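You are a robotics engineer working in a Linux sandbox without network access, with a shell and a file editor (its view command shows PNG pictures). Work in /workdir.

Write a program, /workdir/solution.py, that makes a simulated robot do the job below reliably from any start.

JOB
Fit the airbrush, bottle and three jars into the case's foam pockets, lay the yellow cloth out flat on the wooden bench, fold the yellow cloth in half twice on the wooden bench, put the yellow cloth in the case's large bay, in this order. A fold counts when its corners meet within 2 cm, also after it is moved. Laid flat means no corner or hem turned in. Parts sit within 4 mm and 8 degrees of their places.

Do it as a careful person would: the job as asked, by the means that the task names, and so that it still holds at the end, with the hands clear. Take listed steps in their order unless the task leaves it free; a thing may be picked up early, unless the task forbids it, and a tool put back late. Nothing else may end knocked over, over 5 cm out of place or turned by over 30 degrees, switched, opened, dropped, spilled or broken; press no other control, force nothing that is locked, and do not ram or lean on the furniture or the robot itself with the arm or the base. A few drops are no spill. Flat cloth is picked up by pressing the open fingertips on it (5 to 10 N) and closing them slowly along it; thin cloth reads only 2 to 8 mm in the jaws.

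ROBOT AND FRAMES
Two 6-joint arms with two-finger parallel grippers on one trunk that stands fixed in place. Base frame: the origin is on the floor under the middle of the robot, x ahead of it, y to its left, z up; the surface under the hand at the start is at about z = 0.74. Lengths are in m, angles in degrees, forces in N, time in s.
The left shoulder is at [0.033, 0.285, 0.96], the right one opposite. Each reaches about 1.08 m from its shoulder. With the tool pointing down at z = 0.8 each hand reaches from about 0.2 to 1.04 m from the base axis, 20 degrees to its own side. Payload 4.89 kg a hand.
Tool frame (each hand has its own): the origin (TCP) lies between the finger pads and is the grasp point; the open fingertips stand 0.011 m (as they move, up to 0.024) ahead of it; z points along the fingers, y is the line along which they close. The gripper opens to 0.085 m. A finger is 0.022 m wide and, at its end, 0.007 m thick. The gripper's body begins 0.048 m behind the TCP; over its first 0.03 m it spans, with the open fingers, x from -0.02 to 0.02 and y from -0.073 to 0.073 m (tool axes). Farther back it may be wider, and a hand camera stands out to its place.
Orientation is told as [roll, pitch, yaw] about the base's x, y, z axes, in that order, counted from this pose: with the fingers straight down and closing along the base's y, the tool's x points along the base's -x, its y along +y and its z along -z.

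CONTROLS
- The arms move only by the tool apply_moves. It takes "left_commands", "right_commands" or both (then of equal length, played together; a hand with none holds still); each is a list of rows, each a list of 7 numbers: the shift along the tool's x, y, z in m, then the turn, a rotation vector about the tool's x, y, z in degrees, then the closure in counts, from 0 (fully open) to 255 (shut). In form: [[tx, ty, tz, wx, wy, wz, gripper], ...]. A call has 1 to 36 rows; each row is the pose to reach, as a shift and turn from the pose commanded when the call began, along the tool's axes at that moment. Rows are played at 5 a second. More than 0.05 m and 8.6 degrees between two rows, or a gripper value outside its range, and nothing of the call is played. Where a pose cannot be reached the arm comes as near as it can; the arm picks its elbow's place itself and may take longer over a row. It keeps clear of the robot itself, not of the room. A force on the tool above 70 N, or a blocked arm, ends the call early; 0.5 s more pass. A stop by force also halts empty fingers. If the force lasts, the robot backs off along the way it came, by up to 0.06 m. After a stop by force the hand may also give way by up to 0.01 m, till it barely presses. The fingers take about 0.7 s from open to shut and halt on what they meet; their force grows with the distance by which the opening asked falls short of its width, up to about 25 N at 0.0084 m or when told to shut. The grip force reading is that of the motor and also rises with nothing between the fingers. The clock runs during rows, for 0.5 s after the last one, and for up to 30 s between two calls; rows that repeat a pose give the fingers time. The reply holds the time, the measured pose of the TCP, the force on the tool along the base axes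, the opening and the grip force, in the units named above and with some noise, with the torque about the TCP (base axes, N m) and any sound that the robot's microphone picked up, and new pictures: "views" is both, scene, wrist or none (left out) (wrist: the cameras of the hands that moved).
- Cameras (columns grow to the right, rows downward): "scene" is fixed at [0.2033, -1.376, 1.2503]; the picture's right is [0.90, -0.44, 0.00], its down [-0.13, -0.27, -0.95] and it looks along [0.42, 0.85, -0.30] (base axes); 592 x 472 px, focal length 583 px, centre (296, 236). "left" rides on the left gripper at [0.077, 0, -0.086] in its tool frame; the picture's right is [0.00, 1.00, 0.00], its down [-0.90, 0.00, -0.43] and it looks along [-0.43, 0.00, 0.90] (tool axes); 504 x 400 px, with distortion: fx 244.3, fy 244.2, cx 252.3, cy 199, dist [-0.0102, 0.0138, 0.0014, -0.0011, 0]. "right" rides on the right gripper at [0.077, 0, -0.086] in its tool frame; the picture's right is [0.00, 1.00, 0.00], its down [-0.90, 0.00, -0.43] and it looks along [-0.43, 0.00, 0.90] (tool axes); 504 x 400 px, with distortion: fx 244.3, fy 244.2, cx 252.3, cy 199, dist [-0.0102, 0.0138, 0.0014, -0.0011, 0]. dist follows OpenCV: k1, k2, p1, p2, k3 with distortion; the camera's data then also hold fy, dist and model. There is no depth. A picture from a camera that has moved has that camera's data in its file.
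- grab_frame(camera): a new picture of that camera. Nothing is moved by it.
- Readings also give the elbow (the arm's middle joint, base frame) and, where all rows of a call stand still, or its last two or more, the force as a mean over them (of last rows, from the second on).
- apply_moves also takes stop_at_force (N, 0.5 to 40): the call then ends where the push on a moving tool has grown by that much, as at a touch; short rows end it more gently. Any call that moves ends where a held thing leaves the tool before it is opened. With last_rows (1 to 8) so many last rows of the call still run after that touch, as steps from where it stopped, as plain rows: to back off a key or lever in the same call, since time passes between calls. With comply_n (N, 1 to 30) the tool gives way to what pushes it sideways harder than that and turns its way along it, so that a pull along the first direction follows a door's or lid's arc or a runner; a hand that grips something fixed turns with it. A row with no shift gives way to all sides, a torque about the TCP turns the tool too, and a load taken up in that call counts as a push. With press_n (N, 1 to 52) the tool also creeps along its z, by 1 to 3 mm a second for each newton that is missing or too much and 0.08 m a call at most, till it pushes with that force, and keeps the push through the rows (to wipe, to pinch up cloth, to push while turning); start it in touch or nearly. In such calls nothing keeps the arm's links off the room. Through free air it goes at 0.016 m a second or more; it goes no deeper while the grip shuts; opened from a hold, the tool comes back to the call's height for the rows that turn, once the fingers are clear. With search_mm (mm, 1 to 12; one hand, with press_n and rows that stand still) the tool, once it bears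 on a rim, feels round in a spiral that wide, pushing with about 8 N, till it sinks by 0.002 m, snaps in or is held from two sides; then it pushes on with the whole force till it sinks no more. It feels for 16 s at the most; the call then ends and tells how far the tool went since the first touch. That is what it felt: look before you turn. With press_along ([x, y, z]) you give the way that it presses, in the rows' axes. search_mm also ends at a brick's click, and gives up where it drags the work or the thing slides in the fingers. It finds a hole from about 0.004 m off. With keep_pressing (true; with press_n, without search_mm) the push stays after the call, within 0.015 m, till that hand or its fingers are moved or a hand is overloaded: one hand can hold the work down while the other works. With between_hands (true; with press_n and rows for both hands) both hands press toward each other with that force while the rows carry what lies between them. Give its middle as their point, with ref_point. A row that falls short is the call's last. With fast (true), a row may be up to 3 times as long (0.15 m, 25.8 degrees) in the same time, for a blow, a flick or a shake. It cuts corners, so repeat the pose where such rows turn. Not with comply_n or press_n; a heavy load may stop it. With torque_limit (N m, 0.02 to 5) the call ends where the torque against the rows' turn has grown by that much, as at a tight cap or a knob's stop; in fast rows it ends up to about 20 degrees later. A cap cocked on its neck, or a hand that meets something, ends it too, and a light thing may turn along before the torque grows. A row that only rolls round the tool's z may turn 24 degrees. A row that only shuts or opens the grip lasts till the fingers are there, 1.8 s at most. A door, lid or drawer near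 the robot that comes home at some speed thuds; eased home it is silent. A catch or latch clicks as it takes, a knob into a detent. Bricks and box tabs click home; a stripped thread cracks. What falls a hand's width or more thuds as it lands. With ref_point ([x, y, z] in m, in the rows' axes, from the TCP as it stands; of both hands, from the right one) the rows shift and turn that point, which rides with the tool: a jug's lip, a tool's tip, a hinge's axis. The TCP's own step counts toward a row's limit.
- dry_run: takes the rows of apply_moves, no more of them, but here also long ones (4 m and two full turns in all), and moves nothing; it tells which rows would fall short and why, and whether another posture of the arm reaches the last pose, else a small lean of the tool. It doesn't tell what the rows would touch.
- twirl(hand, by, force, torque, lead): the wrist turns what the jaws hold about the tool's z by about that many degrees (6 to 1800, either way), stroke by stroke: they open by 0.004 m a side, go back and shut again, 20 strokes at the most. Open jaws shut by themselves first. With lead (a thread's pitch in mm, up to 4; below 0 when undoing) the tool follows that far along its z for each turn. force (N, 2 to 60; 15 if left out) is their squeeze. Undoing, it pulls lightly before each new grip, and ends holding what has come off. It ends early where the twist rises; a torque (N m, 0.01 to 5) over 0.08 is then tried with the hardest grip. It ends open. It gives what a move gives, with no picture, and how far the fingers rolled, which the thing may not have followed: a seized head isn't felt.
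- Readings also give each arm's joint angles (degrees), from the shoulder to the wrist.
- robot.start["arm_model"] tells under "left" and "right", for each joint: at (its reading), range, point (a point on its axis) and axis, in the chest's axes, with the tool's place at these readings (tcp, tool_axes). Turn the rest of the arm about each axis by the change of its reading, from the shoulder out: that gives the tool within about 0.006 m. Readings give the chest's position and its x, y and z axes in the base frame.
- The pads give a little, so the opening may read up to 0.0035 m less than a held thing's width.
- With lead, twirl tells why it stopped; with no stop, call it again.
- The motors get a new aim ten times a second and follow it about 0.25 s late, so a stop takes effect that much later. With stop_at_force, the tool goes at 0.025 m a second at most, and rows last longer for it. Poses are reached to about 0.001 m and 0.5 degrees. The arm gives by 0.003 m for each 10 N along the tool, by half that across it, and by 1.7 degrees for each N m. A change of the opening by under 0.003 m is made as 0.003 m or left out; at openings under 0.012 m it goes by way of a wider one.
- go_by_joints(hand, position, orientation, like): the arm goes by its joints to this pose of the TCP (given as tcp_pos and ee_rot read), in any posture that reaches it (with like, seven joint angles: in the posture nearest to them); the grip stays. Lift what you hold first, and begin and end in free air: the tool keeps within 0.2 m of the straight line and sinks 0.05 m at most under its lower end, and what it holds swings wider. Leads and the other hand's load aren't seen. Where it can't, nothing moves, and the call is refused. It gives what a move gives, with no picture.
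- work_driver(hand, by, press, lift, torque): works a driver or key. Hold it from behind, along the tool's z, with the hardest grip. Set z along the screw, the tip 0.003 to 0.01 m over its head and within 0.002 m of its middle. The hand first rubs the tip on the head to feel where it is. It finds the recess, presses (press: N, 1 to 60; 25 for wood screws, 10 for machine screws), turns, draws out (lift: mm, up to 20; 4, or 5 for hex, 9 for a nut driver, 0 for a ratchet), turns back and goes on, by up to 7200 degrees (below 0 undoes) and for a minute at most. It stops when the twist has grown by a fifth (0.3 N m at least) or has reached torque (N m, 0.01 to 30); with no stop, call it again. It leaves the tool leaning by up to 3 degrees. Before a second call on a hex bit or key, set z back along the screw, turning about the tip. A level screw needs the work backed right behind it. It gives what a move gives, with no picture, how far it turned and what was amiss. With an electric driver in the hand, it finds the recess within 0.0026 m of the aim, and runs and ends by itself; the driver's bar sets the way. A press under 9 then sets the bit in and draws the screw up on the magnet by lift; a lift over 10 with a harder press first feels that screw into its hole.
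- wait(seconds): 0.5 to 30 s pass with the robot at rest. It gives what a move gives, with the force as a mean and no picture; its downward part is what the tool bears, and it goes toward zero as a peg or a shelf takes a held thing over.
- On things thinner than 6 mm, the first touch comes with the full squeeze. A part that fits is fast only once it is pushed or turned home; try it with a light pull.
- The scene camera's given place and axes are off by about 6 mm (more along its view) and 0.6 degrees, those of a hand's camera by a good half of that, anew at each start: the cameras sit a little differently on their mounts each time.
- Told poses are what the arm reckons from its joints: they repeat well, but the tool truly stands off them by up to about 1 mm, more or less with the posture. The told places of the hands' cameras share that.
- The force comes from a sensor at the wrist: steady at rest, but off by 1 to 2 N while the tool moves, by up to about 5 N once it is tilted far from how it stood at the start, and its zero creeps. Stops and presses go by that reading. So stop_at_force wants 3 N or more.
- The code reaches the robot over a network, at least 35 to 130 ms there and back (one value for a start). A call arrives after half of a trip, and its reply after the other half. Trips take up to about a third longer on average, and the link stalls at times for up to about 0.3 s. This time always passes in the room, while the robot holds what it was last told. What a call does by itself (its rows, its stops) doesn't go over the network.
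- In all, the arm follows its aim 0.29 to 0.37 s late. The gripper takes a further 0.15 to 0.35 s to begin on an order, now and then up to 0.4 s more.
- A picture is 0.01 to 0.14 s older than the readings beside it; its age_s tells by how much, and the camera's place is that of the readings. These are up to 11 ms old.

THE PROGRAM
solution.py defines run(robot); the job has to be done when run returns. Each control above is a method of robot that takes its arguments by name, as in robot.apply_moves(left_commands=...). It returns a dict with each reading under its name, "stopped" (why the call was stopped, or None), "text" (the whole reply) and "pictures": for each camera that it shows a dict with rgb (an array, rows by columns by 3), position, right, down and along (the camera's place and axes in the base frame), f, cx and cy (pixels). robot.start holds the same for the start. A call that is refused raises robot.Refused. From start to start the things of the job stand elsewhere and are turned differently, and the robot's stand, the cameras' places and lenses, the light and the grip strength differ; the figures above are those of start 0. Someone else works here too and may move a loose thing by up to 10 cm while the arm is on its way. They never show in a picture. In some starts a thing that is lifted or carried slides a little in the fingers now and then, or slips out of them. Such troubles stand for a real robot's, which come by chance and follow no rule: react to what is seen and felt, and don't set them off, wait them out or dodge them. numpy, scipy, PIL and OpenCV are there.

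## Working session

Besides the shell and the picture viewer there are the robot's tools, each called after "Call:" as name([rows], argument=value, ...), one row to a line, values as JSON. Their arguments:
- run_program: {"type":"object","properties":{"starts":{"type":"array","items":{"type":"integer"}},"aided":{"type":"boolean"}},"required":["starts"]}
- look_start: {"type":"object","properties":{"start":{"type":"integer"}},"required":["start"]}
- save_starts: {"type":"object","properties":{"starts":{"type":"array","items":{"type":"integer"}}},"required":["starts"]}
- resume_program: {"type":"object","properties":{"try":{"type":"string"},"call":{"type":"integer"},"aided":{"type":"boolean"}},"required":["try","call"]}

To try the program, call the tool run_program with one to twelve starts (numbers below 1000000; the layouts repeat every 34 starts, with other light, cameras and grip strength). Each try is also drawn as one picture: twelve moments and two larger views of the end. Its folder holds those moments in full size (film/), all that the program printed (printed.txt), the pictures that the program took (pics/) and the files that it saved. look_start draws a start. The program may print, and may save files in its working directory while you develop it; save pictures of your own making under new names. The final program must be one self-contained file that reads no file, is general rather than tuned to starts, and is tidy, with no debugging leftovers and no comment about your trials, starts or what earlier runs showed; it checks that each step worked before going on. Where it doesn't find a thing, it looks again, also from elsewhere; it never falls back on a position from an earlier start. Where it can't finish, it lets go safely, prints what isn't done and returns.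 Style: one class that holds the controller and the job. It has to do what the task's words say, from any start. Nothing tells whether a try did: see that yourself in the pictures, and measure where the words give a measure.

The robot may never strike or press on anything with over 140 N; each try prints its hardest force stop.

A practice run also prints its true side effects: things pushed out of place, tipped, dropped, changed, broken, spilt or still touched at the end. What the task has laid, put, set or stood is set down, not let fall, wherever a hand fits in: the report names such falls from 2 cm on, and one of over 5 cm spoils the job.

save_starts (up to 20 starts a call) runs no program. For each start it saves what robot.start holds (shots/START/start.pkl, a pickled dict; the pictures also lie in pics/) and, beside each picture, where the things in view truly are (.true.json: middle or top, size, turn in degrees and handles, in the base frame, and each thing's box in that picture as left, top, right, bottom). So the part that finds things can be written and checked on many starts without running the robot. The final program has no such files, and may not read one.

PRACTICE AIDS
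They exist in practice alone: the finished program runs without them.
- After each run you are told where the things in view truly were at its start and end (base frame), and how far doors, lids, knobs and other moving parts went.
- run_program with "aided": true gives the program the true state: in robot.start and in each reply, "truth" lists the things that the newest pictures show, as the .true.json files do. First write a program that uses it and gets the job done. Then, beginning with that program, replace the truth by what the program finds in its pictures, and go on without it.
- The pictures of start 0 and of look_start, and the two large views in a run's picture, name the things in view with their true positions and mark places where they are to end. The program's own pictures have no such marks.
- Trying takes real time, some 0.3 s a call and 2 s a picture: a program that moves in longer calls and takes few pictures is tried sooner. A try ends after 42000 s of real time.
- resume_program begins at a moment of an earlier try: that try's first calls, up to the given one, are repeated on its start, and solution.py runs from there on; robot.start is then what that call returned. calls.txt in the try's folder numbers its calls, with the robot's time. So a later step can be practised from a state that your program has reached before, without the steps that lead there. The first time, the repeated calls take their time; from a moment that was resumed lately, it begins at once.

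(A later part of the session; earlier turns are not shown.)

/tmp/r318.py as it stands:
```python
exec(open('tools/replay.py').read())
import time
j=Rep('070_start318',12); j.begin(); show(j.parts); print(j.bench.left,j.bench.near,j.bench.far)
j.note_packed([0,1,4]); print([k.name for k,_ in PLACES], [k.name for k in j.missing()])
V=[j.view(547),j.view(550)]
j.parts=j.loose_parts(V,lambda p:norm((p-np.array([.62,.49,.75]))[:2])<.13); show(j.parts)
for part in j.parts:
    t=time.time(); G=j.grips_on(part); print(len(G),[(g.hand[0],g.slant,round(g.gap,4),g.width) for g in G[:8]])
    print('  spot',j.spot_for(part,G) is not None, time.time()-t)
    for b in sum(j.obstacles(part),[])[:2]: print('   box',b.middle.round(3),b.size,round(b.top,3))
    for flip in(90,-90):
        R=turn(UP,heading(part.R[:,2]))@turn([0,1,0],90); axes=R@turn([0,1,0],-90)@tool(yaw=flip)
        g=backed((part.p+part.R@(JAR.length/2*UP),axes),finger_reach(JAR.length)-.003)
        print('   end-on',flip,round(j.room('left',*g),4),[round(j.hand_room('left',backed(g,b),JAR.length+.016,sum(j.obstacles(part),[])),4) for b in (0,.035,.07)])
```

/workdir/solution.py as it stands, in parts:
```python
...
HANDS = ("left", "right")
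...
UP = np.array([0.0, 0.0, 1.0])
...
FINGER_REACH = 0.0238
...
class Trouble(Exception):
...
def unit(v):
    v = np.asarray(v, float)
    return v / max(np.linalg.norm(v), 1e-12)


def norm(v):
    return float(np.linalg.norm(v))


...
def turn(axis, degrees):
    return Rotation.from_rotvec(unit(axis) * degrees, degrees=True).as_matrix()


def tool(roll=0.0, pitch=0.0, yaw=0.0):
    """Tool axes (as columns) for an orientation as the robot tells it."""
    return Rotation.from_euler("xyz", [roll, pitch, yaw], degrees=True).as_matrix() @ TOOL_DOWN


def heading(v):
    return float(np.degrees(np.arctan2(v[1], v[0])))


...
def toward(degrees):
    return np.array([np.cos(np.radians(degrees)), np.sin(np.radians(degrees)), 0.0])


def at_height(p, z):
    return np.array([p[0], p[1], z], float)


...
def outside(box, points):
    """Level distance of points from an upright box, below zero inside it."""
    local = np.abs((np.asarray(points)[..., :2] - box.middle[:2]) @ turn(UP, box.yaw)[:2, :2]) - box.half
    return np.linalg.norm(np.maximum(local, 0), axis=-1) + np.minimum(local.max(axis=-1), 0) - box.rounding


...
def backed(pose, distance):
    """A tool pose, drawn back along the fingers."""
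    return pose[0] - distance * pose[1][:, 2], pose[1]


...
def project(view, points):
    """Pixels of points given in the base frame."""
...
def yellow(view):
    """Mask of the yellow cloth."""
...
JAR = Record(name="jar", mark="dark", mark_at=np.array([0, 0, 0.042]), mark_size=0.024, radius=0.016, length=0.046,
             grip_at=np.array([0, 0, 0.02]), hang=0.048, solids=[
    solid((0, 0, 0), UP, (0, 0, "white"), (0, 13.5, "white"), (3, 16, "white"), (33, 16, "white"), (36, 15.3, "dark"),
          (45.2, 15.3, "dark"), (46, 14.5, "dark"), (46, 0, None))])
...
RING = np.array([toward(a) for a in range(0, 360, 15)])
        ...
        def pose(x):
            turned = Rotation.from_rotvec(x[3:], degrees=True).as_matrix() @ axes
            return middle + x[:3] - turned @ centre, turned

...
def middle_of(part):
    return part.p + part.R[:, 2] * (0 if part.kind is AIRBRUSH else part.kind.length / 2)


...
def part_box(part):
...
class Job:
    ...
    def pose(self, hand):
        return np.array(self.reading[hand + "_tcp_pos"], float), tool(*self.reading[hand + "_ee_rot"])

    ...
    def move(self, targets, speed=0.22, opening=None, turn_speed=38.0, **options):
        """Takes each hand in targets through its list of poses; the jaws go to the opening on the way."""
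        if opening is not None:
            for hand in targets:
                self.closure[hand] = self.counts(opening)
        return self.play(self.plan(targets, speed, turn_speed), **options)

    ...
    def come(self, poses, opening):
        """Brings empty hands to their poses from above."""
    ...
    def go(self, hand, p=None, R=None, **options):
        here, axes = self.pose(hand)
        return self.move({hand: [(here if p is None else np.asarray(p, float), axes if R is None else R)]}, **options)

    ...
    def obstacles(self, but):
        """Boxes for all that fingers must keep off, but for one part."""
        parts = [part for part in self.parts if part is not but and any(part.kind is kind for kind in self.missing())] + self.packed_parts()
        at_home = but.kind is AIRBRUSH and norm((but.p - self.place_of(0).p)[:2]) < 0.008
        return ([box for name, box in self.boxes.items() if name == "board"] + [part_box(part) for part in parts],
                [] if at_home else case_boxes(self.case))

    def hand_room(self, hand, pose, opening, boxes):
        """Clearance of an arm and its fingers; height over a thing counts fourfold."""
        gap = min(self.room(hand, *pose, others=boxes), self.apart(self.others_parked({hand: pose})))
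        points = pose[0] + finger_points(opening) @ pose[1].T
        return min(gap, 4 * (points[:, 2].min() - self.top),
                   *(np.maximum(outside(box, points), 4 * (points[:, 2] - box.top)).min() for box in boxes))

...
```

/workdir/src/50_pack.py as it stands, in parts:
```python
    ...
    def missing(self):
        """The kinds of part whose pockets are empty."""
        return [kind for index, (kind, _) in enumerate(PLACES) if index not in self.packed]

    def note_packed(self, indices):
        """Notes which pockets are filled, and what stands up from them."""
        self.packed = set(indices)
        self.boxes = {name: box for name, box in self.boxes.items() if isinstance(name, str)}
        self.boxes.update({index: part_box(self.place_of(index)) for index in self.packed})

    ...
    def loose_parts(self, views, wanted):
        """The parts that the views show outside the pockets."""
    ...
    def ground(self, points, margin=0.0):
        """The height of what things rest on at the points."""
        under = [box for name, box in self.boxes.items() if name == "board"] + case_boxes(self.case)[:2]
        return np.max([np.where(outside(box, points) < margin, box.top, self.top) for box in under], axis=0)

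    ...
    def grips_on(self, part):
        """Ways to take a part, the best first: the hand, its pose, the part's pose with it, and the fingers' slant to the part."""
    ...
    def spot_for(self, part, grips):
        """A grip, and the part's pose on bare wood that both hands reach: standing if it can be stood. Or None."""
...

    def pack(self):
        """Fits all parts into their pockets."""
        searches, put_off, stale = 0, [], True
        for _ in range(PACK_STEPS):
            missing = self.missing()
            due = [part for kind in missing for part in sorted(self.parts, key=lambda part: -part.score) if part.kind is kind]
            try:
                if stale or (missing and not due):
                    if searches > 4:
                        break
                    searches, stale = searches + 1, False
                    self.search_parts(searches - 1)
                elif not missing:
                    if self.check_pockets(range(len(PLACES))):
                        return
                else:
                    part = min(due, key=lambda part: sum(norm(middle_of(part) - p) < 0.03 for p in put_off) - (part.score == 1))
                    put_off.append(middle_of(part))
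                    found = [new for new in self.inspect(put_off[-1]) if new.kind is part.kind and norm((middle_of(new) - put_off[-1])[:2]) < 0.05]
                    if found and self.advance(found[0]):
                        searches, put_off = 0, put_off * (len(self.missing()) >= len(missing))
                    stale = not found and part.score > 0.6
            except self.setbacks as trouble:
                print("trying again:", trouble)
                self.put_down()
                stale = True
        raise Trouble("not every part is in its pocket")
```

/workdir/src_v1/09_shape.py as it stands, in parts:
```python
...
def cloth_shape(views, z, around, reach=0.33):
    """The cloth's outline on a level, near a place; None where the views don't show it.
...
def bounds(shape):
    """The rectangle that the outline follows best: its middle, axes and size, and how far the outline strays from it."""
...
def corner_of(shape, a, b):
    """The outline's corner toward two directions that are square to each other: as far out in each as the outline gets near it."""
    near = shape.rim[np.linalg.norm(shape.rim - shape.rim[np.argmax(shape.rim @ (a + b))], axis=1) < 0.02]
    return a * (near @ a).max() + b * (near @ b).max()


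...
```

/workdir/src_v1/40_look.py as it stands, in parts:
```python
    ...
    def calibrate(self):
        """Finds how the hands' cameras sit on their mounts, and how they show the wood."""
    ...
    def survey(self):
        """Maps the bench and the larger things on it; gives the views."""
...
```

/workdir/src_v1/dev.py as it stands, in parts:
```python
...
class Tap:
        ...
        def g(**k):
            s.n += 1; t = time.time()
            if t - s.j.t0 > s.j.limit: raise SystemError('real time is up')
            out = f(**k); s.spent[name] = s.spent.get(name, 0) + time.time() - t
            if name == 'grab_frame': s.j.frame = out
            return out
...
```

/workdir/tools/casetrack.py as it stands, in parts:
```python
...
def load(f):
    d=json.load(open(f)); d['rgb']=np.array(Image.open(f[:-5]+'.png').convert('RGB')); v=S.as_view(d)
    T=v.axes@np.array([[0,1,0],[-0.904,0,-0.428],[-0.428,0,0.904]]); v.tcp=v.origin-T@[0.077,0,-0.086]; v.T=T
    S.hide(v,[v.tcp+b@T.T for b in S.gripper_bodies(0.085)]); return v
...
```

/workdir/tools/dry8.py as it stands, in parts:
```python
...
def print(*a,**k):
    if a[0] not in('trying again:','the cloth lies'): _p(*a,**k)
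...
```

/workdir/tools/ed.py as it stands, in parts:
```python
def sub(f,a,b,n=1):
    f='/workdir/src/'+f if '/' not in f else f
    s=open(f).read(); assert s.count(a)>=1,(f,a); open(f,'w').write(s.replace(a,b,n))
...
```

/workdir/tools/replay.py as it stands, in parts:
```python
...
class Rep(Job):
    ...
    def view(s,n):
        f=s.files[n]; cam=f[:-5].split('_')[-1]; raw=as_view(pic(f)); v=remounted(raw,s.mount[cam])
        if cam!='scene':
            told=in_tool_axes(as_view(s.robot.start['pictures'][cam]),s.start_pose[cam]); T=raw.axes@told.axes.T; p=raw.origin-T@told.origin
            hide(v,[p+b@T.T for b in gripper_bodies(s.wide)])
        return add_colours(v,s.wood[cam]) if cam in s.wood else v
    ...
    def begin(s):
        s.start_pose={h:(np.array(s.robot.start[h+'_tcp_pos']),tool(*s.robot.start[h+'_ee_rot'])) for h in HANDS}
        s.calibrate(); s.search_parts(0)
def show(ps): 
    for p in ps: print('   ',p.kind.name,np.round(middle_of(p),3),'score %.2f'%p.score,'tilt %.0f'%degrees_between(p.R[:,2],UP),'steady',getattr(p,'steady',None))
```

```bash
cd /workdir; sed -i '/   box/d' /tmp/r318.py; cat >> /tmp/r318.py <<'EOF'
    for b in sum(j.obstacles(part),[]):
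        print('     ',{k:np.round(v,3).tolist() for k,v in vars(b).items() if k in('middle','top')}, round(j.hand_room('left',g,JAR.length+.016,[b]),4)) if j.hand_room('left',g,JAR.length+.016,[b])<.005 else None
EOF
SRC=solution.py timeout 200 python3 /tmp/r318.py | tail -14; grep -n "def room" -A28 src/*.py | cut -d- -f3- | cut -c1-200; grep -n "def push" -A40 src/60_space.py | cut -d- -f2- | cut -c1-200;  grep -n "def box_at" -A16 src/*.py | cut -d- -f3- | cut -c1-200
```

```text
   end-on 90 -0.0379 [-0.0379, -0.0379, -0.0379]
   end-on -90 -0.0379 [-0.0379, -0.0379, -0.0379]
      {'middle': [0.585, 0.317, 0.0], 'top': 0.748} -0.0379
      {'middle': [0.618, 0.471, 0.0], 'top': 0.772} -0.0379
      {'middle': [0.626, -0.317, 0.0], 'top': 0.768} -0.0379
      {'middle': [0.566, -0.407, 0.0], 'top': 0.838} -0.0379
      {'middle': [0.726, -0.346, 0.0], 'top': 0.8} -0.0379
      {'middle': [0.669, -0.44, 0.0], 'top': 0.744} -0.0379
      {'middle': [0.631, -0.343, 0.0], 'top': 0.764} -0.0379
      {'middle': [0.607, -0.282, 0.0], 'top': 0.772} -0.0379
      {'middle': [0.655, -0.404, 0.0], 'top': 0.772} -0.0379
      {'middle': [0.731, -0.597, 0.0], 'top': 0.772} -0.0379
      {'middle': [0.778, -0.397, 0.0], 'top': 0.772} -0.0379
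      {'middle': [0.56, -0.483, 0.0], 'top': 0.772} -0.0379
src/20_arm.py:64:    def room(self, hand, p, R, margin=4.0, others=()):
        """Clearance of the arm from the bench, what stands on it, other boxes, the walls and the robot; -1 if out of reach."""
        balls = self.outline(hand, p, R, margin)
        if balls is None:
            return -1.0
        x, y, z, radius = balls[8:-3].T
        gaps = [z - self.top, np.maximum(x - 0.17, z - 0.9), self.bench.left - y, self.bench.far - x]
        gaps += [np.hypot(np.maximum(outside(box, balls[8:-3]), 0), np.maximum(z - box.top, 0)) for box in [*self.boxes.values(), *others]]
        upper_arm, wrist = balls[:4], balls[15:]
        return float(min(np.min(np.array(gaps) - radius), gap_between(upper_arm, wrist)))

    def apart(self, poses):
        """Clearance between the two arms; a hand that isn't named stays where it is."""
        balls = [self.outline(hand, *poses.get(hand, self.pose(hand)), margin=-2.0) for hand in HANDS]
        return -1.0 if balls[0] is None or balls[1] is None else gap_between(*balls)

    def within_arms(self, poses):
        """The poses, shifted toward the robot or away from it by as little as it takes to give the arms room."""
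        tries = (moved(poses, [shift, 0, 0]) for shift in sorted(np.arange(-0.34, 0.14, 0.02), key=abs))
        return next((tried for tried in tries if min(self.room(hand, *tried[hand]) for hand in tried) > 0.005), poses)

    def leeway(self, rows):
        """The least clearance of any kind along planned rows; -1 where a wrist would have to unwind."""
        total = len(next(iter(rows.values())))
        least, rolls = 1.0, None
        for k in sorted({*range(0, total, 1 + total // 12), total - 1}):
            poses = {hand: rows[hand][k] for hand in rows}
            least = min(least, self.apart(poses), *(self.room(hand, *poses[hand], margin=2.0) for hand in poses))
            if least <= -1:
22:    def push(self, name, away, most, from_bay=False):
        """Slides the board or the case, square to its sides, by so much at the most and not off the bench."""
        box = self.boxes[name]
        axes = turn(UP, box.yaw)
        side = int(np.argmax(np.abs(away @ axes)))
        way = axes[:, side] * np.sign(away @ axes[:, side])
        margins = box.middle[:2] - np.abs(axes[:2, :2]) @ box.half - [self.bench.near, self.bench.right + 0.03]
        distance = min([most] + [margin / -part for margin, part in zip(margins, way) if part < -0.01])
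        wall, opening = (axes @ BAY_MIDDLE @ way + BAY_SIZE[side] / 2, 0.04) if from_bay else (-box.half[side], 0.075)
        for hand in sorted(HANDS, key=lambda hand: norm(box.middle - self.arms[hand].base)):
            for grips in self.grip_choices({hand: (box.middle + (wall - 0.021) * way, np.cross(UP, way))}, opening, uneven=0.009):
                p, R = lifted(grips[hand], 0.0025)
                if distance > 0.008 and self.room(hand, p + (0.01 + distance) * way + 0.1 * UP, R) > 0:
                    self.come({hand: (p + 0.03 * UP, R)}, opening)
                    self.go(hand, p, speed=0.025, stop_at_force=6)
                    start = self.pose(hand)[0]
                    self.shift([hand], (0.01 + distance) * way, speed=0.02, stop_at_force=25)
                    box.middle = box.middle + max((self.pose(hand)[0] - start) @ way - 0.01, 0) * way
                    self.case = at_height(self.boxes["case"].middle, self.top), self.case[1]
                    self.note_packed(self.packed)
                    self.shift([hand], -0.01 * way, speed=0.05)
                    self.rise([hand])
                    return

    def make_room(self):
        """Widens the space between the board and the case, where the cloth wouldn't lie free in it."""
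        self.case_from = self.boxes["case"].middle
        grips = self.abreast(np.array([0.55, 0.0, self.top + 0.3]), CLOTH_SIDE - 2 * SIDE_IN)
        for name, other in (("board", "case"), ("case", "board")):
            lay = self.plan_spread([(grips, 0), (grips, 180)], 0.27)
            lack = ROOM_WANTED - (lay.gap if lay else -0.02)
            if "board" in self.boxes and lack > 0.008:
                here = self.boxes[name].middle
                most = min(3.5 * lack, 0.13) if name == "case" else MOST_SHIFT - norm(here - self.homes[name])
                self.push(name, here - self.boxes[other].middle, most, from_bay=name == "case")
                self.survey()

    def put_case_back(self):
        """Slides the case back, where making room has left it far from its place."""
        for _ in range(3):
            here = self.boxes["case"].middle
src/00_head.py:126:def box_at(middle, yaw, size, top, rounding=0.0):
    return Record(middle=at_height(middle, 0), yaw=yaw, half=np.array(size[:2]) / 2 - rounding, top=top, rounding=rounding)


def outside(box, points):
    """Level distance of points from an upright box, below zero inside it."""
    local = np.abs((np.asarray(points)[..., :2] - box.middle[:2]) @ turn(UP, box.yaw)[:2, :2]) - box.half
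    return np.linalg.norm(np.maximum(local, 0), axis=-1) + np.minimum(local.max(axis=-1), 0) - box.rounding


def placed(frame, pose):
    """A pose that is given in a frame's axes, in the axes that the frame is given in."""
    return frame[0] + frame[1] @ pose[0], frame[1] @ pose[1]


def relative(frame, pose):
    return frame[1].T @ (pose[0] - frame[0]), frame[1].T @ pose[1]
```

```bash
cd /workdir; rm -f v/a.png; for s in 312 315 327 321 303; do echo $s $(ls runs/070_start$s/pics/*.png | xargs -n1 basename | sort -n | tail -12 | sed 's/.png//'); done; cat tools/crop.py; grep -n "def plan_feel" -A22 src/*.py | cut -d- -f3- | cut -c1-200; grep -n "def put_case_back" -A14 src/*.py | cut -d- -f3- | cut -c1-200; grep -n "def put_down" -A22 src/*.py | cut -d- -f3- | cut -c1-200
```

```text
312 1499_left 1501_right 1504_right 1507_right 1524_right 1533_right 1545_right 1554_right 1557_right 1560_right 1563_right 1567_right
315 728_left 740_left 743_right 746_right 763_right 772_right 788_right 792_right 801_right 804_right 807_right 810_right
327 619_left 637_left 649_left 652_right 655_right 672_right 681_right 693_right 704_right 707_right 710_right 713_right
321 565_left 580_left 602_left 619_left 632_left 635_right 638_right 655_right 665_right 677_right 680_right 683_right
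303 2547_right 2560_right 2576_right 2592_right 2595_right 2598_right 2615_right 2624_right 2640_right 2656_right 2659_right 2662_right
import sys,glob,numpy as np,cv2
from PIL import Image,ImageDraw
T=[]
for spec in sys.argv[2:]:
    run,ns=spec.split(':'); run=run if '_' in run else '066_start'+run
    for n in ns.split(','):
        f=glob.glob(f'runs/{run}/pics/{int(n):03d}_*.png')[0]; a=np.array(Image.open(f).convert('RGB')).astype(float)
        m=(a[...,2]<0.4*a[...,0])&(a[...,0]>70)&(a[...,1]>.6*a[...,0]); y,x=np.median(np.argwhere(m),axis=0).astype(int)
        im=Image.open(f).convert('RGB').crop((x-95,y-95,x+95,y+95)).resize((320,320),Image.LANCZOS); ImageDraw.Draw(im).text((3,3),f'{run[9:]} {n}',fill='white'); T.append(im)
c=int(sys.argv[1]); im=Image.new('RGB',(320*c,320*((len(T)+c-1)//c)))
for k,t in enumerate(T): im.paste(t,(k%c*320,k//c*320))
im.save('v/a.png')
src/75_lay.py:97:    def plan_feel(self, corner, a, b):
        """A hand and its poses for feeling a corner: on bare ground beside it, on all of it, and on its tip; or None."""
        for hand, (u, v) in itertools.product(sorted(HANDS, key=lambda hand: abs(norm(corner - self.arms[hand].base) - 0.6)), ((a, b), (b, a))):
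            place = lambda over: corner + (0.007 - over[0]) * u + (0.011 - over[1]) * v
            for grips in self.grip_choices({hand: (place(WHOLE_CORNER), u)}, 0.0):
                p, R = grips[hand]
                poses = lambda overs: [(at_height(place(over), p[2]), R) for over in overs if place(over)[0] > self.bench.near
                                       and self.footing(place(over), R, 0.0)[0][0][2] < p[2] + 0.001
                                       and self.leeway_through([{hand: (at_height(place(over), p[2]), R)}]) > 0]
                bare, tips = poses([(-0.009, 0.03), (0.03, -0.009), (-0.009, 0.09), (0.09, -0.009)]), poses(CORNER_TIPS)
                if bare and tips and poses([(0.06, 0.06)]):
                    return Record(hand=hand, bare=bare[0], whole=(p, R), tips=tips)
        return None

    def land(self, hands, back=0.0):
        """Lowers shut fingers onto the cloth that they hold, moving back over the last of the way."""
        ways = {}
        for hand in hands:
            p, R = self.pose(hand)
            z = self.ground(p, 0.012) + FINGER_REACH + 0.005
            ways[hand] = [(at_height(p, min(p[2], z + 0.026)), R), (at_height(p + back, z), R)]
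        self.move(ways, speed=0.05)

src/60_space.py:59:    def put_case_back(self):
        """Slides the case back, where making room has left it far from its place."""
        for _ in range(3):
            here = self.boxes["case"].middle
            if norm(here - self.homes["case"]) < MOST_SHIFT or norm(here - self.case_from) < 0.015:
                return
            self.push("case", self.case_from - here, norm(here - self.case_from))
            self.check_case(self.close_up(self.case[0], self.top + 0.2))
        raise Trouble("the case isn't back in its place")
src/30_motion.py:154:    def put_down(self):
        """Sets down whatever the hands hold, where they are, and takes them clear."""
        self.rest()
        hands = [hand for hand in HANDS if self.closure[hand] == 255 and self.opening(hand) > HOLDS_CLOTH]
        down_to = lambda z: {hand: [(at_height(self.pose(hand)[0], min(self.pose(hand)[0][2], self.top + z)), self.pose(hand)[1])] for hand in hands}
        if hands:
            self.move(down_to(0.17), speed=0.12)
            self.move(down_to(FINGER_REACH + 0.004), speed=0.025, stop_at_force=5)
            self.jaws(hands, max(map(self.opening, hands)) + 0.025, rows=3)
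        self.holding = None
        self.rise(HANDS)

    def rest(self, seconds=0.5):
        self.reading.update(self.robot.wait(seconds=seconds))
```

Call:
save_starts(starts=[300,303,306,309,312,315,318,321,324,327])

```text
shots/300: start.pkl, pics/000_scene.true.json, pics/000_right.true.json, pics/000_left.true.json
shots/303: start.pkl, pics/000_scene.true.json, pics/000_right.true.json, pics/000_left.true.json
shots/306: start.pkl, pics/000_scene.true.json, pics/000_right.true.json, pics/000_left.true.json
shots/309: start.pkl, pics/000_scene.true.json, pics/000_right.true.json, pics/000_left.true.json
shots/312: start.pkl, pics/000_scene.true.json, pics/000_right.true.json, pics/000_left.true.json
shots/315: start.pkl, pics/000_scene.true.json, pics/000_right.true.json, pics/000_left.true.json
shots/318: start.pkl, pics/000_scene.true.json, pics/000_right.true.json, pics/000_left.true.json
shots/321: start.pkl, pics/000_scene.true.json, pics/000_right.true.json, pics/000_left.true.json
shots/324: start.pkl, pics/000_scene.true.json, pics/000_right.true.json, pics/000_left.true.json
shots/327: start.pkl, pics/000_scene.true.json, pics/000_right.true.json, pics/000_left.true.json
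```

```bash
cd /workdir; rm -f v/a.png; timeout 60 python3 tools/crop.py 5 070_start315:772,788,792,801 070_start321:677 070_start327:681,693,704,707 070_start303:2656
```

```text
(no output)
```

View /workdir/v/a.png

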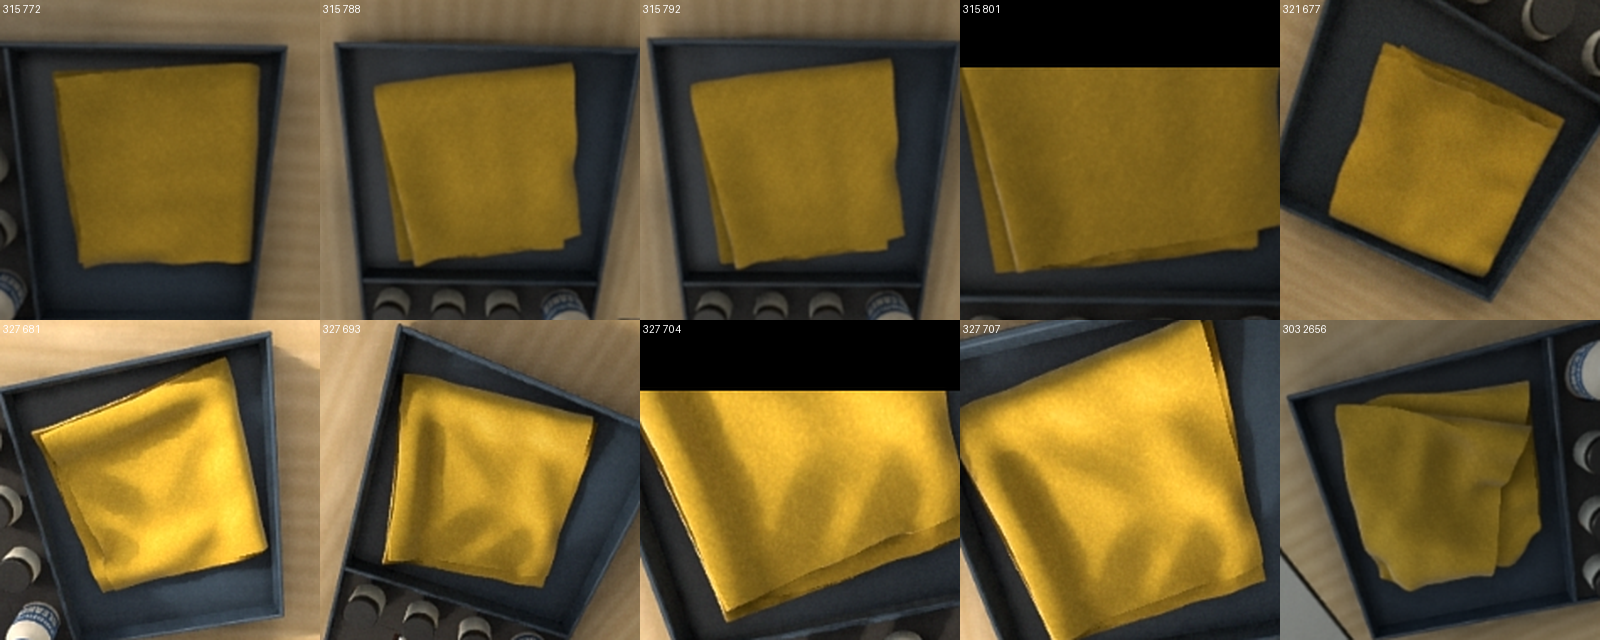

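```bash
cd /workdir; cat > /tmp/fin.py <<'EOF'
exec(open('tools/replay.py').read())
import re
for run in sys.argv[1:]:
    s=int(run.split('start')[1]); j=Rep(run,s); j.start_pose={h:(np.array(j.robot.start[h+'_tcp_pos']),tool(*j.robot.start[h+'_ee_rot'])) for h in HANDS}
    j.calibrate(); j.survey()
    ns=sorted(j.files)[-14:]; out=[]
    for n in ns:
        v=j.view(n); z=v.origin[2]-j.top
        if not .33<z<.43: continue
        y=np.argwhere(yellow(v)>.5)
        if len(y)<2000: continue
        out.append(n)
    pickle.dump([(n,j.view(n)) for n in out[-3:]]+[j.top],open(f'/tmp/fin_{s}.pkl','wb')); print(run,out,flush=True)
EOF
grep -n "def see_cloth" -A26 src/40_look.py | cut -d- -f2- | cut -c1-200; grep -n "def corner_of" -A10 src/*.py | cut -d- -f3-
(SRC=solution.py timeout 200 python3 /tmp/fin.py 070_start300 070_start306 070_start309 070_start312 070_start315 070_start321 070_start324 070_start327 066_start24 066_start26 066_start27 066_start28 066_start29 066_start30 066_start32 066_start33 > /tmp/fin.out 2>&1 &) 
sed -i "s/Rep('070_start318',12)/Rep('070_start318',318)/; s/     ',{k.*//" /tmp/r318.py; head -n 14 /tmp/r318.py | grep -v "^ *for b in sum\|print('$" > /tmp/r318b.py; SRC=solution.py timeout 200 python3 /tmp/r318b.py | tail -12
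```

```text
96:    def see_cloth(self, height=0.41, looks=3):
        """The cloth's outline, from as many views as it takes to show all of it."""
        views, sides = [], []
        for _ in range(looks):
            hand, (pose,) = self.over(self.cloth_at, self.top + height, (-0.01,), sides)
            self.come({hand: pose}, FULL_OPENING)
            views.append(self.look(hand))
            sides.append(pose[1][:, 0])
            shape = cloth_shape(views, self.ground(self.cloth_at, -0.004) + 0.002, self.cloth_at)
            if shape is None or shape.sure.mean() < 0.1:
                self.cloth_at = None
                raise Trouble("the cloth isn't where it was")
            self.cloth_at = at_height(shape.middle, self.top)
            if shape.sure.all():
                break
        return shape

src/09_shape.py:64:def corner_of(shape, a, b):
    """The outline's corner toward two directions that are square to each other: as far out in each as the outline gets near it."""
    near = shape.rim[np.linalg.norm(shape.rim - shape.rim[np.argmax(shape.rim @ (a + b))], axis=1) < 0.02]
    return a * (near @ a).max() + b * (near @ b).max()


def hanging_tip(views, rise):
    """The lowest corner of hanging cloth, from views all round in axes whose z points down; None where they don't show it.

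    Gives its length, the place to take it so far above its tip, and the level direction in which it lies there."""
    masks = [(patches(yellow(view) & view.seen, 1500) or [None])[0] for view in views]
0.595 0.44099999999999995 1.2309999999999999
['airbrush', 'bottle', 'jar', 'jar', 'jar'] ['jar', 'jar']
    jar [0.636 0.481 0.756] score 0.79 tilt 90 steady True
    jar [0.599 0.498 0.756] score 0.64 tilt 90 steady True
0 []
  spot False 0.1248466968536377
   end-on 90 -0.0344 [-0.0344, -0.0344, -0.0344]
   end-on -90 -0.0344 [-0.0344, -0.0344, -0.0344]
0 []
  spot False 0.3827178478240967
   end-on 90 -0.0433 [-0.0433, -0.0433, -0.0433]
   end-on -90 -0.0433 [-0.0433, -0.0433, -0.0433]
```

```bash
cd /workdir; cat > /tmp/e3.py <<'EOF'
exec(open('tools/ed.py').read())
f='src/50_pack.py'
sub(f,'''    def pack(self):
''','''    def plan_nudge(self, part):
        """A hand, its pose behind a part, its stroke, and the shift that this gives the part, after which that can be taken; or None."""
        box, floor = part_box(part), self.ground(middle_of(part))
        boxes = [other for other in sum(self.obstacles(part), []) if other.top > floor + 0.003]
        rim = box.middle + (RING / np.abs(RING).max(axis=1, keepdims=True) * [*box.half, 0] + box.rounding * RING) @ turn(UP, box.yaw).T
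        clear = lambda shift: min((outside(other, rim + shift).min() for other in boxes), default=1.0)
        shifts = [length * toward(box.yaw + side) for length in (0.03, 0.045, 0.06) for side in range(0, 360, 90)]
        shifts = [shift for shift in shifts if min(clear(t * shift) for t in (0.3, 0.6, 1)) > min(clear(0), 0.002) - 0.003]
        for shift in sorted(shifts, key=lambda shift: 0.1 * norm(shift) - min(clear(shift), 0.02)):
            way, inward = unit(shift), np.cross(UP, [0.3, 0, 0] - box.middle)
            for lean, behind, hand, yaw in itertools.product((0, 20, 35), (0.016, 0.026), HANDS, range(0, 360, 90)):
                tip = at_height(box.middle + (((rim - box.middle) @ way).min() - behind) * way, floor + 0.013)
                start, stroke = backed((tip, turn(inward, lean) @ tool(yaw=heading(way) + yaw)), FINGER_REACH), shift + (behind - 0.009) * way
                if (all(self.hand_room(hand, backed(start, back), 0.0, boxes + [box]) > 0.003 for back in (0, 0.035, 0.07))
                        and self.hand_room(hand, (start[0] + stroke, start[1]), 0.0, boxes) > 0.003):
                    others, self.parts = self.parts, [other for other in self.parts if other is not part]
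                    grips, self.parts = self.grips_on(Record(**{**vars(part), "p": part.p + shift})), others
                    if grips:
                        return hand, start, stroke, shift
                    break
        return None

    def nudge(self, part):
        """Pushes a part that is hemmed in clear, with shut fingertips."""
        plan = self.plan_nudge(part)
        if plan:
            hand, start, stroke, shift = plan
            self.come({hand: backed(start, 0.07)}, 0.0)
            if self.go(hand, start[0], speed=0.025, stop_at_force=6):
                self.go(hand, start[0] + stroke, speed=0.015, stop_at_force=6)
                self.shift([hand], -0.008 * unit(stroke), speed=0.04)
                part.p = part.p + shift
            self.move({hand: [backed(self.pose(hand), 0.07)]}, speed=0.06)

    def pack(self):
''',1)
sub(f,'''        searches, put_off, stale = 0, [], True
''','''        searches, put_off, stale = 0, [], True
        tries = lambda part: sum(norm(middle_of(part) - p) < 0.03 for p in put_off)
''',1)
sub(f,'''key=lambda part: sum(norm(middle_of(part) - p) < 0.03 for p in put_off) - (part.score == 1))''','''key=lambda part: tries(part) - (part.score == 1))''',1)
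sub(f,'''                        searches, put_off = 0, put_off * (len(self.missing()) >= len(missing))
''','''                        searches, put_off = 0, put_off * (len(self.missing()) >= len(missing))
                    elif found and tries(part) > 1:
                        self.nudge(found[0])
''',1)
EOF
python3 /tmp/e3.py; python3 tools/build.py; grep -n "def go\b" -A6 src/*.py | cut -c1-200;  grep -n "def shift\b" -A6 src/*.py | cut -c1-200; grep -n "def come\b" -A22 src/*.py | cut -d- -f3- | cut -c1-200; grep -n "^RING" src/*.py
cat > /tmp/r318c.py <<'EOF'
exec(open('tools/replay.py').read())
import time
j=Rep('070_start318',318); j.begin(); j.note_packed([0,1,2])
V=[j.view(547),j.view(550)]
j.parts=j.loose_parts(V,lambda p:norm((p-np.array([.62,.49,.75]))[:2])<.13); show(j.parts)
for part in list(j.parts):
    t=time.time(); pl=j.plan_nudge(part); print(pl and (pl[0],pl[1][0].round(3),pl[1][1][:,2].round(2),pl[2].round(3),pl[3].round(3)),round(time.time()-t,1))
    if pl:
        p0=part.p; part.p=p0+pl[3]
        for q in j.parts:
            G=j.grips_on(q); print('   ',[(g.hand[0],g.slant,round(g.gap,4)) for g in G[:4]], j.spot_for(q,G) is not None)
        part.p=p0
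EOF
SRC=solution.py timeout 200 python3 /tmp/r318c.py; cat /tmp/fin.out; cat src/dev.py | head -30; cat tools/build.py
```

```text
src/30_motion.py:137:    def go(self, hand, p=None, R=None, **options):
src/30_motion.py-138-        here, axes = self.pose(hand)
src/30_motion.py-139-        return self.move({hand: [(here if p is None else np.asarray(p, float), axes if R is None else R)]}, **options)
src/30_motion.py-140-
src/30_motion.py-141-    def shift(self, hands, by, **options):
src/30_motion.py-142-        return self.move({hand: [(self.pose(hand)[0] + by, self.pose(hand)[1])] for hand in hands}, **options)
src/30_motion.py-143-
src/30_motion.py:141:    def shift(self, hands, by, **options):
src/30_motion.py-142-        return self.move({hand: [(self.pose(hand)[0] + by, self.pose(hand)[1])] for hand in hands}, **options)
src/30_motion.py-143-
src/30_motion.py-144-    @staticmethod
src/30_motion.py-145-    def counts(opening):
src/30_motion.py-146-        return int(round(np.clip(255 * (1 - opening / FULL_OPENING), 0, 255)))
src/30_motion.py-147-
src/30_motion.py:121:    def come(self, poses, opening):
        """Brings empty hands to their poses from above."""
        self.rise(self.idle())
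        self.closure.update({hand: self.counts(opening) for hand in poses})
        over = {hand: (at_height(p, max(p[2], self.top + CLEAR_HEIGHT)), R) for hand, (p, R) in poses.items()}
        self.travel(self.others_parked(over), brisk=True)
        if any(over[hand][0][2] > poses[hand][0][2] + 0.001 for hand in poses):
            self.move({hand: [pose] for hand, pose in poses.items()}, speed=0.09)
        self.unladen.update({hand: self.force(hand)[2] for hand, (_, R) in poses.items() if R[2, 2] < -0.98})

    def rise(self, hands):
        """Takes hands straight up, till they are clear of all that is on the bench."""
        low = [hand for hand in hands if self.pose(hand)[0][2] < self.top + CLEAR_HEIGHT - 0.005]
        if low:
            self.move({hand: [(at_height(self.pose(hand)[0], self.top + CLEAR_HEIGHT), self.pose(hand)[1])] for hand in low}, speed=0.15)

    def go(self, hand, p=None, R=None, **options):
        here, axes = self.pose(hand)
        return self.move({hand: [(here if p is None else np.asarray(p, float), axes if R is None else R)]}, **options)

    def shift(self, hands, by, **options):
        return self.move({hand: [(self.pose(hand)[0] + by, self.pose(hand)[1])] for hand in hands}, **options)

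src/09_parts.py:32:RING = np.array([toward(a) for a in range(0, 360, 15)])
    jar [0.636 0.481 0.756] score 0.79 tilt 90 steady True
    jar [0.599 0.498 0.756] score 0.64 tilt 90 steady True
None 0.3
('left', array([0.583, 0.448, 0.772]), array([ 0.3 ,  0.49, -0.82]), array([0.016, 0.065, 0.   ]), array([0.014, 0.058, 0.   ])) 0.5
    [('l', 110, np.float64(0.0253)), ('l', 110, np.float64(0.0253)), ('l', 110, np.float64(0.0306)), ('l', 110, np.float64(0.0306))] True
    [('l', 55, 0.0174), ('l', 55, 0.0205), ('l', 45, np.float64(0.0081)), ('l', 45, np.float64(0.0036))] True
070_start300 [693, 706, 728, 738, 750]
070_start306 [665, 677, 700, 709, 723]
070_start309 [2625, 2637, 2659, 2668, 2680]
070_start312 [1494, 1496, 1499, 1501, 1524, 1533, 1545]
070_start315 [728, 740, 763, 772, 788, 792]
070_start321 [619, 632, 655, 665, 677]
070_start324 [483, 496, 519, 528, 540]
070_start327 [637, 649, 672, 681, 693]
066_start24 [1476, 1481, 1484, 1496]
066_start26 [708, 720, 742, 752, 755, 767]
066_start27 [1500, 1505, 1513, 1525]
066_start28 [1280, 1292, 1305, 1310, 1318, 1330]
066_start29 [1612, 1617, 1622, 1625, 1637]
066_start30 [1440, 1445, 1450, 1453, 1465]
066_start32 [1144, 1150, 1155, 1158, 1170]
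066_start33 [983, 995, 1017, 1026, 1030, 1042]

import pickle, time, sys, os, json
LOG = open('dev.txt', 'w', buffering=1)
PK = open('log2.pkl', 'wb')
_print = print
def say(*a): _print(*a, file=LOG)
def print(*a, **k): say('PRINT', *a); _print(*a, **k)
np.set_printoptions(precision=4, suppress=True, linewidth=200)
mm = lambda v: np.round(1000 * np.asarray(v, float), 1)
class Tap:
    def __init__(s, robot, job): s.r, s.j, s.start, s.Refused, s.n = robot, job, robot.start, robot.Refused, 0; s.spent = {}
    def __getattr__(s, name):
        f = getattr(s.r, name)
        def g(**k):
            s.n += 1; t = time.time()
            if t - s.j.t0 > s.j.limit: raise SystemError('real time is up')
            out = f(**k); s.spent[name] = s.spent.get(name, 0) + time.time() - t
            if name == 'grab_frame': s.j.frame = out
            return out
        return g
class Dev(Job):
    def __init__(s, robot):
        s.log = []; s.t0 = time.time(); s.limit = 1800
        super().__init__(Tap(robot, s))
        s.T = robot.start.get('truth')
    def look(s, camera, tag=''):
        v = super().look(camera)
        s.T = s.frame.get('truth', s.T)
        v.index = len(s.log); tag = tag or ' '.join(sys._getframe(k).f_code.co_name for k in (1, 2, 3) if sys._getframe(k).f_code.co_name[0] != '<')
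        tag = tag.replace('look ', '')
"""build.py [experiment]: joins src into solution.py"""
import glob,sys
def source(): return ''.join(open(f).read() for f in sorted(glob.glob('/workdir/src/[0-9]*.py')))
if __name__=='__main__':
    s=source()
    if len(sys.argv)>1: s+=open('/workdir/src/dev.py').read()+open(f'/workdir/exp/{sys.argv[1]}.py').read()
    else: s+='\ndef run(robot):\n    Job(robot).run()\n'
    compile(s,'solution.py','exec'); open('/workdir/solution.py','w').write(s)
```

```bash
cd /workdir; cat > /tmp/e4.py <<'EOF'
exec(open('tools/ed.py').read())
f='src/50_pack.py'
sub(f,'''        clear = lambda shift: min((outside(other, rim + shift).min() for other in boxes), default=1.0)
''','''        from_edge = lambda x, y, _: np.min([x - self.bench.near, self.bench.far - x, y - self.bench.right, self.bench.left - y]) - 0.025
        clear = lambda shift: min([from_edge(*(rim + shift).T)] + [outside(other, rim + shift).min() for other in boxes])
''',1)
EOF
python3 /tmp/e4.py; python3 tools/build.py; (SRC=solution.py timeout 200 python3 /tmp/r318c.py | tail -4) & 
cat > /tmp/fin2.py <<'EOF'
import pickle,glob
exec(open('solution.py').read())
true={300:7.5,306:17.7,309:17.7,312:9.5,315:22.7,321:19.4,324:7.2,327:20.8,24:23}
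for s in (300,306,309,312,315,321,324,327,24,26,27,28,29,30,32,33):
    *V,top=pickle.load(open(f'/tmp/fin_{s}.pkl','rb')); out=[]
    for n,v in V[-2:]:
        px=np.median(np.argwhere(yellow(v)>.5),axis=0)[::-1]
        g=np.stack(np.mgrid[0.2:1.1:.005,-.7:.7:.005,0:1],-1)[:,:,0].reshape(-1,3)+[0,0,top]
        at=g[np.argmin(np.linalg.norm(project(v,g)-px,axis=1))]
        sh=cloth_shape([v],top+.006,at); b=bounds(sh)
        ways=[(p*b.axes[:,0],q*b.axes[:,1]) for p,q in((1,1),(1,-1),(-1,-1),(-1,1))]
        notch=[np.linalg.norm(sh.rim-at_height(corner_of(sh,a,c),sh.rim[0,2]),axis=1).min() for a,c in ways]
        out.append(f"{n} sure {sh.sure.mean():.2f} size {np.round(1000*b.size)} ex {1000*b.excess:.0f} lack {1000*b.lack:.0f} notch "+' '.join(f"({corner_of(sh,a,c)[0]:.2f},{corner_of(sh,a,c)[1]:.2f}){1000*d:.0f}" for (a,c),d in zip(ways,notch)))
    print(s,true.get(s),out[-1]); print('          ',out[0].split('notch')[1])
EOF
timeout 200 python3 /tmp/fin2.py; wait; sed -n '/def cloth_shape/,/^def bounds/p' src/09_shape.py | cut -c1-200
```

```text
300 7.5 750 sure 1.00 size [168. 165.] ex 4 lack 4 notch (0.40,-0.18)4 (0.56,-0.20)5 (0.54,-0.37)6 (0.38,-0.34)2
            (0.41,-0.18)4 (0.57,-0.21)4 (0.54,-0.38)7 (0.38,-0.34)3
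306 17.7 723 sure 1.00 size [170. 169.] ex 5 lack 4 notch (0.56,-0.25)5 (0.72,-0.33)6 (0.64,-0.48)3 (0.49,-0.40)6
            (0.56,-0.25)7 (0.72,-0.33)5 (0.64,-0.48)4 (0.49,-0.40)6
309 17.7 2680 sure 1.00 size [167. 167.] ex 5 lack 5 notch (0.44,-0.07)5 (0.62,-0.10)5 (0.58,-0.26)8 (0.42,-0.24)2
            (0.44,-0.07)5 (0.62,-0.10)5 (0.58,-0.26)8 (0.42,-0.23)2
312 9.5 1545 sure 1.00 size [171. 168.] ex 8 lack 6 notch (0.55,-0.23)6 (0.71,-0.25)5 (0.69,-0.42)7 (0.52,-0.40)4
            (0.55,-0.23)6 (0.70,-0.25)5 (0.69,-0.42)5 (0.52,-0.40)4
315 22.7 792 sure 1.00 size [174. 169.] ex 5 lack 8 notch (0.65,-0.09)4 (0.67,-0.26)11 (0.49,-0.28)8 (0.48,-0.11)4
            (0.65,-0.10)4 (0.67,-0.26)12 (0.49,-0.29)10 (0.48,-0.11)4
321 19.4 677 sure 1.00 size [169. 168.] ex 4 lack 4 notch (0.66,-0.09)6 (0.68,-0.27)5 (0.52,-0.28)5 (0.49,-0.12)4
            (0.66,-0.09)6 (0.68,-0.26)6 (0.51,-0.28)4 (0.49,-0.12)4
324 7.2 540 sure 1.00 size [167. 166.] ex 6 lack 7 notch (0.70,-0.17)4 (0.75,-0.33)5 (0.59,-0.38)5 (0.54,-0.23)6
            (0.70,-0.17)6 (0.76,-0.33)5 (0.59,-0.38)4 (0.54,-0.23)4
327 20.8 693 sure 1.00 size [167. 167.] ex 8 lack 4 notch (0.53,-0.02)4 (0.58,-0.18)5 (0.43,-0.24)2 (0.37,-0.07)3
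            (0.53,-0.02)3 (0.57,-0.18)7 (0.43,-0.23)2 (0.37,-0.07)3
24 23 1496 sure 1.00 size [169. 167.] ex 3 lack 3 notch (0.66,-0.24)4 (0.81,-0.31)4 (0.73,-0.47)5 (0.58,-0.39)3
            (0.66,-0.24)5 (0.81,-0.32)4 (0.73,-0.47)5 (0.58,-0.39)2
26 None 767 sure 1.00 size [168. 168.] ex 5 lack 4 notch (0.56,-0.21)2 (0.73,-0.22)6 (0.72,-0.38)9 (0.55,-0.38)4
            (0.56,-0.21)3 (0.73,-0.22)6 (0.72,-0.38)5 (0.55,-0.38)5
27 None 1525 sure 1.00 size [167. 168.] ex 5 lack 4 notch (0.55,-0.35)5 (0.57,-0.52)3 (0.39,-0.53)6 (0.38,-0.36)3
            (0.55,-0.35)6 (0.57,-0.51)4 (0.40,-0.53)5 (0.39,-0.36)3
28 None 1330 sure 1.00 size [166. 164.] ex 6 lack 5 notch (0.40,-0.21)4 (0.56,-0.24)6 (0.53,-0.41)4 (0.37,-0.38)2
            (0.40,-0.22)4 (0.56,-0.24)6 (0.53,-0.41)4 (0.37,-0.38)2
29 None 1637 sure 1.00 size [166. 167.] ex 6 lack 4 notch (0.58,-0.32)3 (0.73,-0.38)5 (0.66,-0.54)6 (0.51,-0.47)3
            (0.58,-0.32)3 (0.73,-0.38)6 (0.66,-0.54)6 (0.51,-0.47)3
30 None 1465 sure 1.00 size [167. 168.] ex 6 lack 4 notch (0.63,-0.13)3 (0.70,-0.29)5 (0.54,-0.35)6 (0.48,-0.20)6
            (0.63,-0.13)3 (0.69,-0.29)6 (0.54,-0.35)4 (0.47,-0.20)5
32 None 1170 sure 1.00 size [170. 169.] ex 3 lack 5 notch (0.76,-0.20)4 (0.84,-0.35)6 (0.68,-0.43)5 (0.61,-0.28)6
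            (0.76,-0.20)4 (0.83,-0.35)5 (0.68,-0.43)4 (0.61,-0.28)4
33 None 1042 sure 1.00 size [167. 165.] ex 4 lack 6 notch (0.46,-0.28)6 (0.62,-0.31)4 (0.59,-0.48)4 (0.43,-0.44)6
            (0.46,-0.27)6 (0.63,-0.31)4 (0.59,-0.47)3 (0.43,-0.44)6
None 0.3
('left', array([0.586, 0.453, 0.775]), array([ 0.18,  0.29, -0.94]), array([0.009, 0.036, 0.   ]), array([0.007, 0.029, 0.   ])) 0.7
    [('l', 110, np.float64(0.0141)), ('l', 110, np.float64(0.0141)), ('l', 110, np.float64(0.0157)), ('l', 110, np.float64(0.0157))] True
    [('l', 65, np.float64(0.0026)), ('l', 65, np.float64(0.0026)), ('l', 65, np.float64(-0.0016)), ('l', 65, np.float64(-0.0016))] True
def cloth_shape(views, z, around, reach=0.33):
    """The cloth's outline on a level, near a place; None where the views don't show it.

    The rim's points are in order; those that border on what is hidden aren't sure."""
    grid = np.stack(np.mgrid[-reach:reach:SHAPE_STEP, -reach:reach:SHAPE_STEP, 0:1], axis=-1)[:, :, 0] + at_height(around, 0)
    level = from_above(views, yellowness, z, grid)
    found = patches(np.nan_to_num(level) > 0.5, 0.001 / SHAPE_STEP ** 2)
    if not found:
        return None
    mask = ndimage.binary_fill_holes(found[0])
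    column, row = max(cv2.findContours(mask.astype(np.uint8), cv2.RETR_EXTERNAL, cv2.CHAIN_APPROX_NONE)[0], key=len)[:, 0].T
    hidden = grown(np.pad(np.isnan(level), 1, constant_values=True), 3)[1:-1, 1:-1]
    rim = ndimage.gaussian_filter1d(grid[row, column], 0.8, axis=0, mode="wrap")
    return Record(rim=rim, sure=~hidden[row, column], inner=grid[mask], middle=grid[mask].mean(axis=0), area=mask.sum() * SHAPE_STEP ** 2,
                  shade=lambda points: np.log(from_above(views, lambda view: view.light, z, points)))


def tips(shape):
    """The outline's pointed places: each with its direction, its angle, and how straight its two sides are."""
    rim, count = shape.rim, len(shape.rim)
    near, far = (int(length / SHAPE_STEP / 1.1) for length in (0.008, 0.04))
    before, after = np.roll(rim, far, axis=0) - rim, np.roll(rim, -far, axis=0) - rim
    bulge = np.cross(before, after)[:, 2] * np.sign(np.cross(rim - shape.middle, before)[:, 2].sum())
    angle = np.degrees(np.arctan2(bulge, (before * after).sum(axis=1))) % 360 + 1e-6 * np.arange(count)
    found = []
    for k in np.flatnonzero((angle < 135) & (angle == ndimage.minimum_filter1d(angle, 2 * far + 1, mode="wrap")) & shape.sure):
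        sides = [rim[(k + way * np.arange(near, far + near)) % count] for way in (-1, 1)]
        ways = [unit(side[-4:].mean(axis=0) - side[:4].mean(axis=0)) for side in sides]
        crooked = max(np.abs(np.cross(side - side.mean(axis=0), way)[:, 2]).max() for side, way in zip(sides, ways))
        crossing = meet([side.mean(axis=0) for side in sides], ways)[0]
        blunt = float(np.linalg.norm(rim - crossing, axis=1).min())
        found.append(Record(p=crossing if blunt < 0.008 else rim[k], out=-unit(ways[0] + ways[1]), angle=degrees_between(*ways),
                            flaw=blunt + 2 * crooked))
    return found


def bounds(shape):
```

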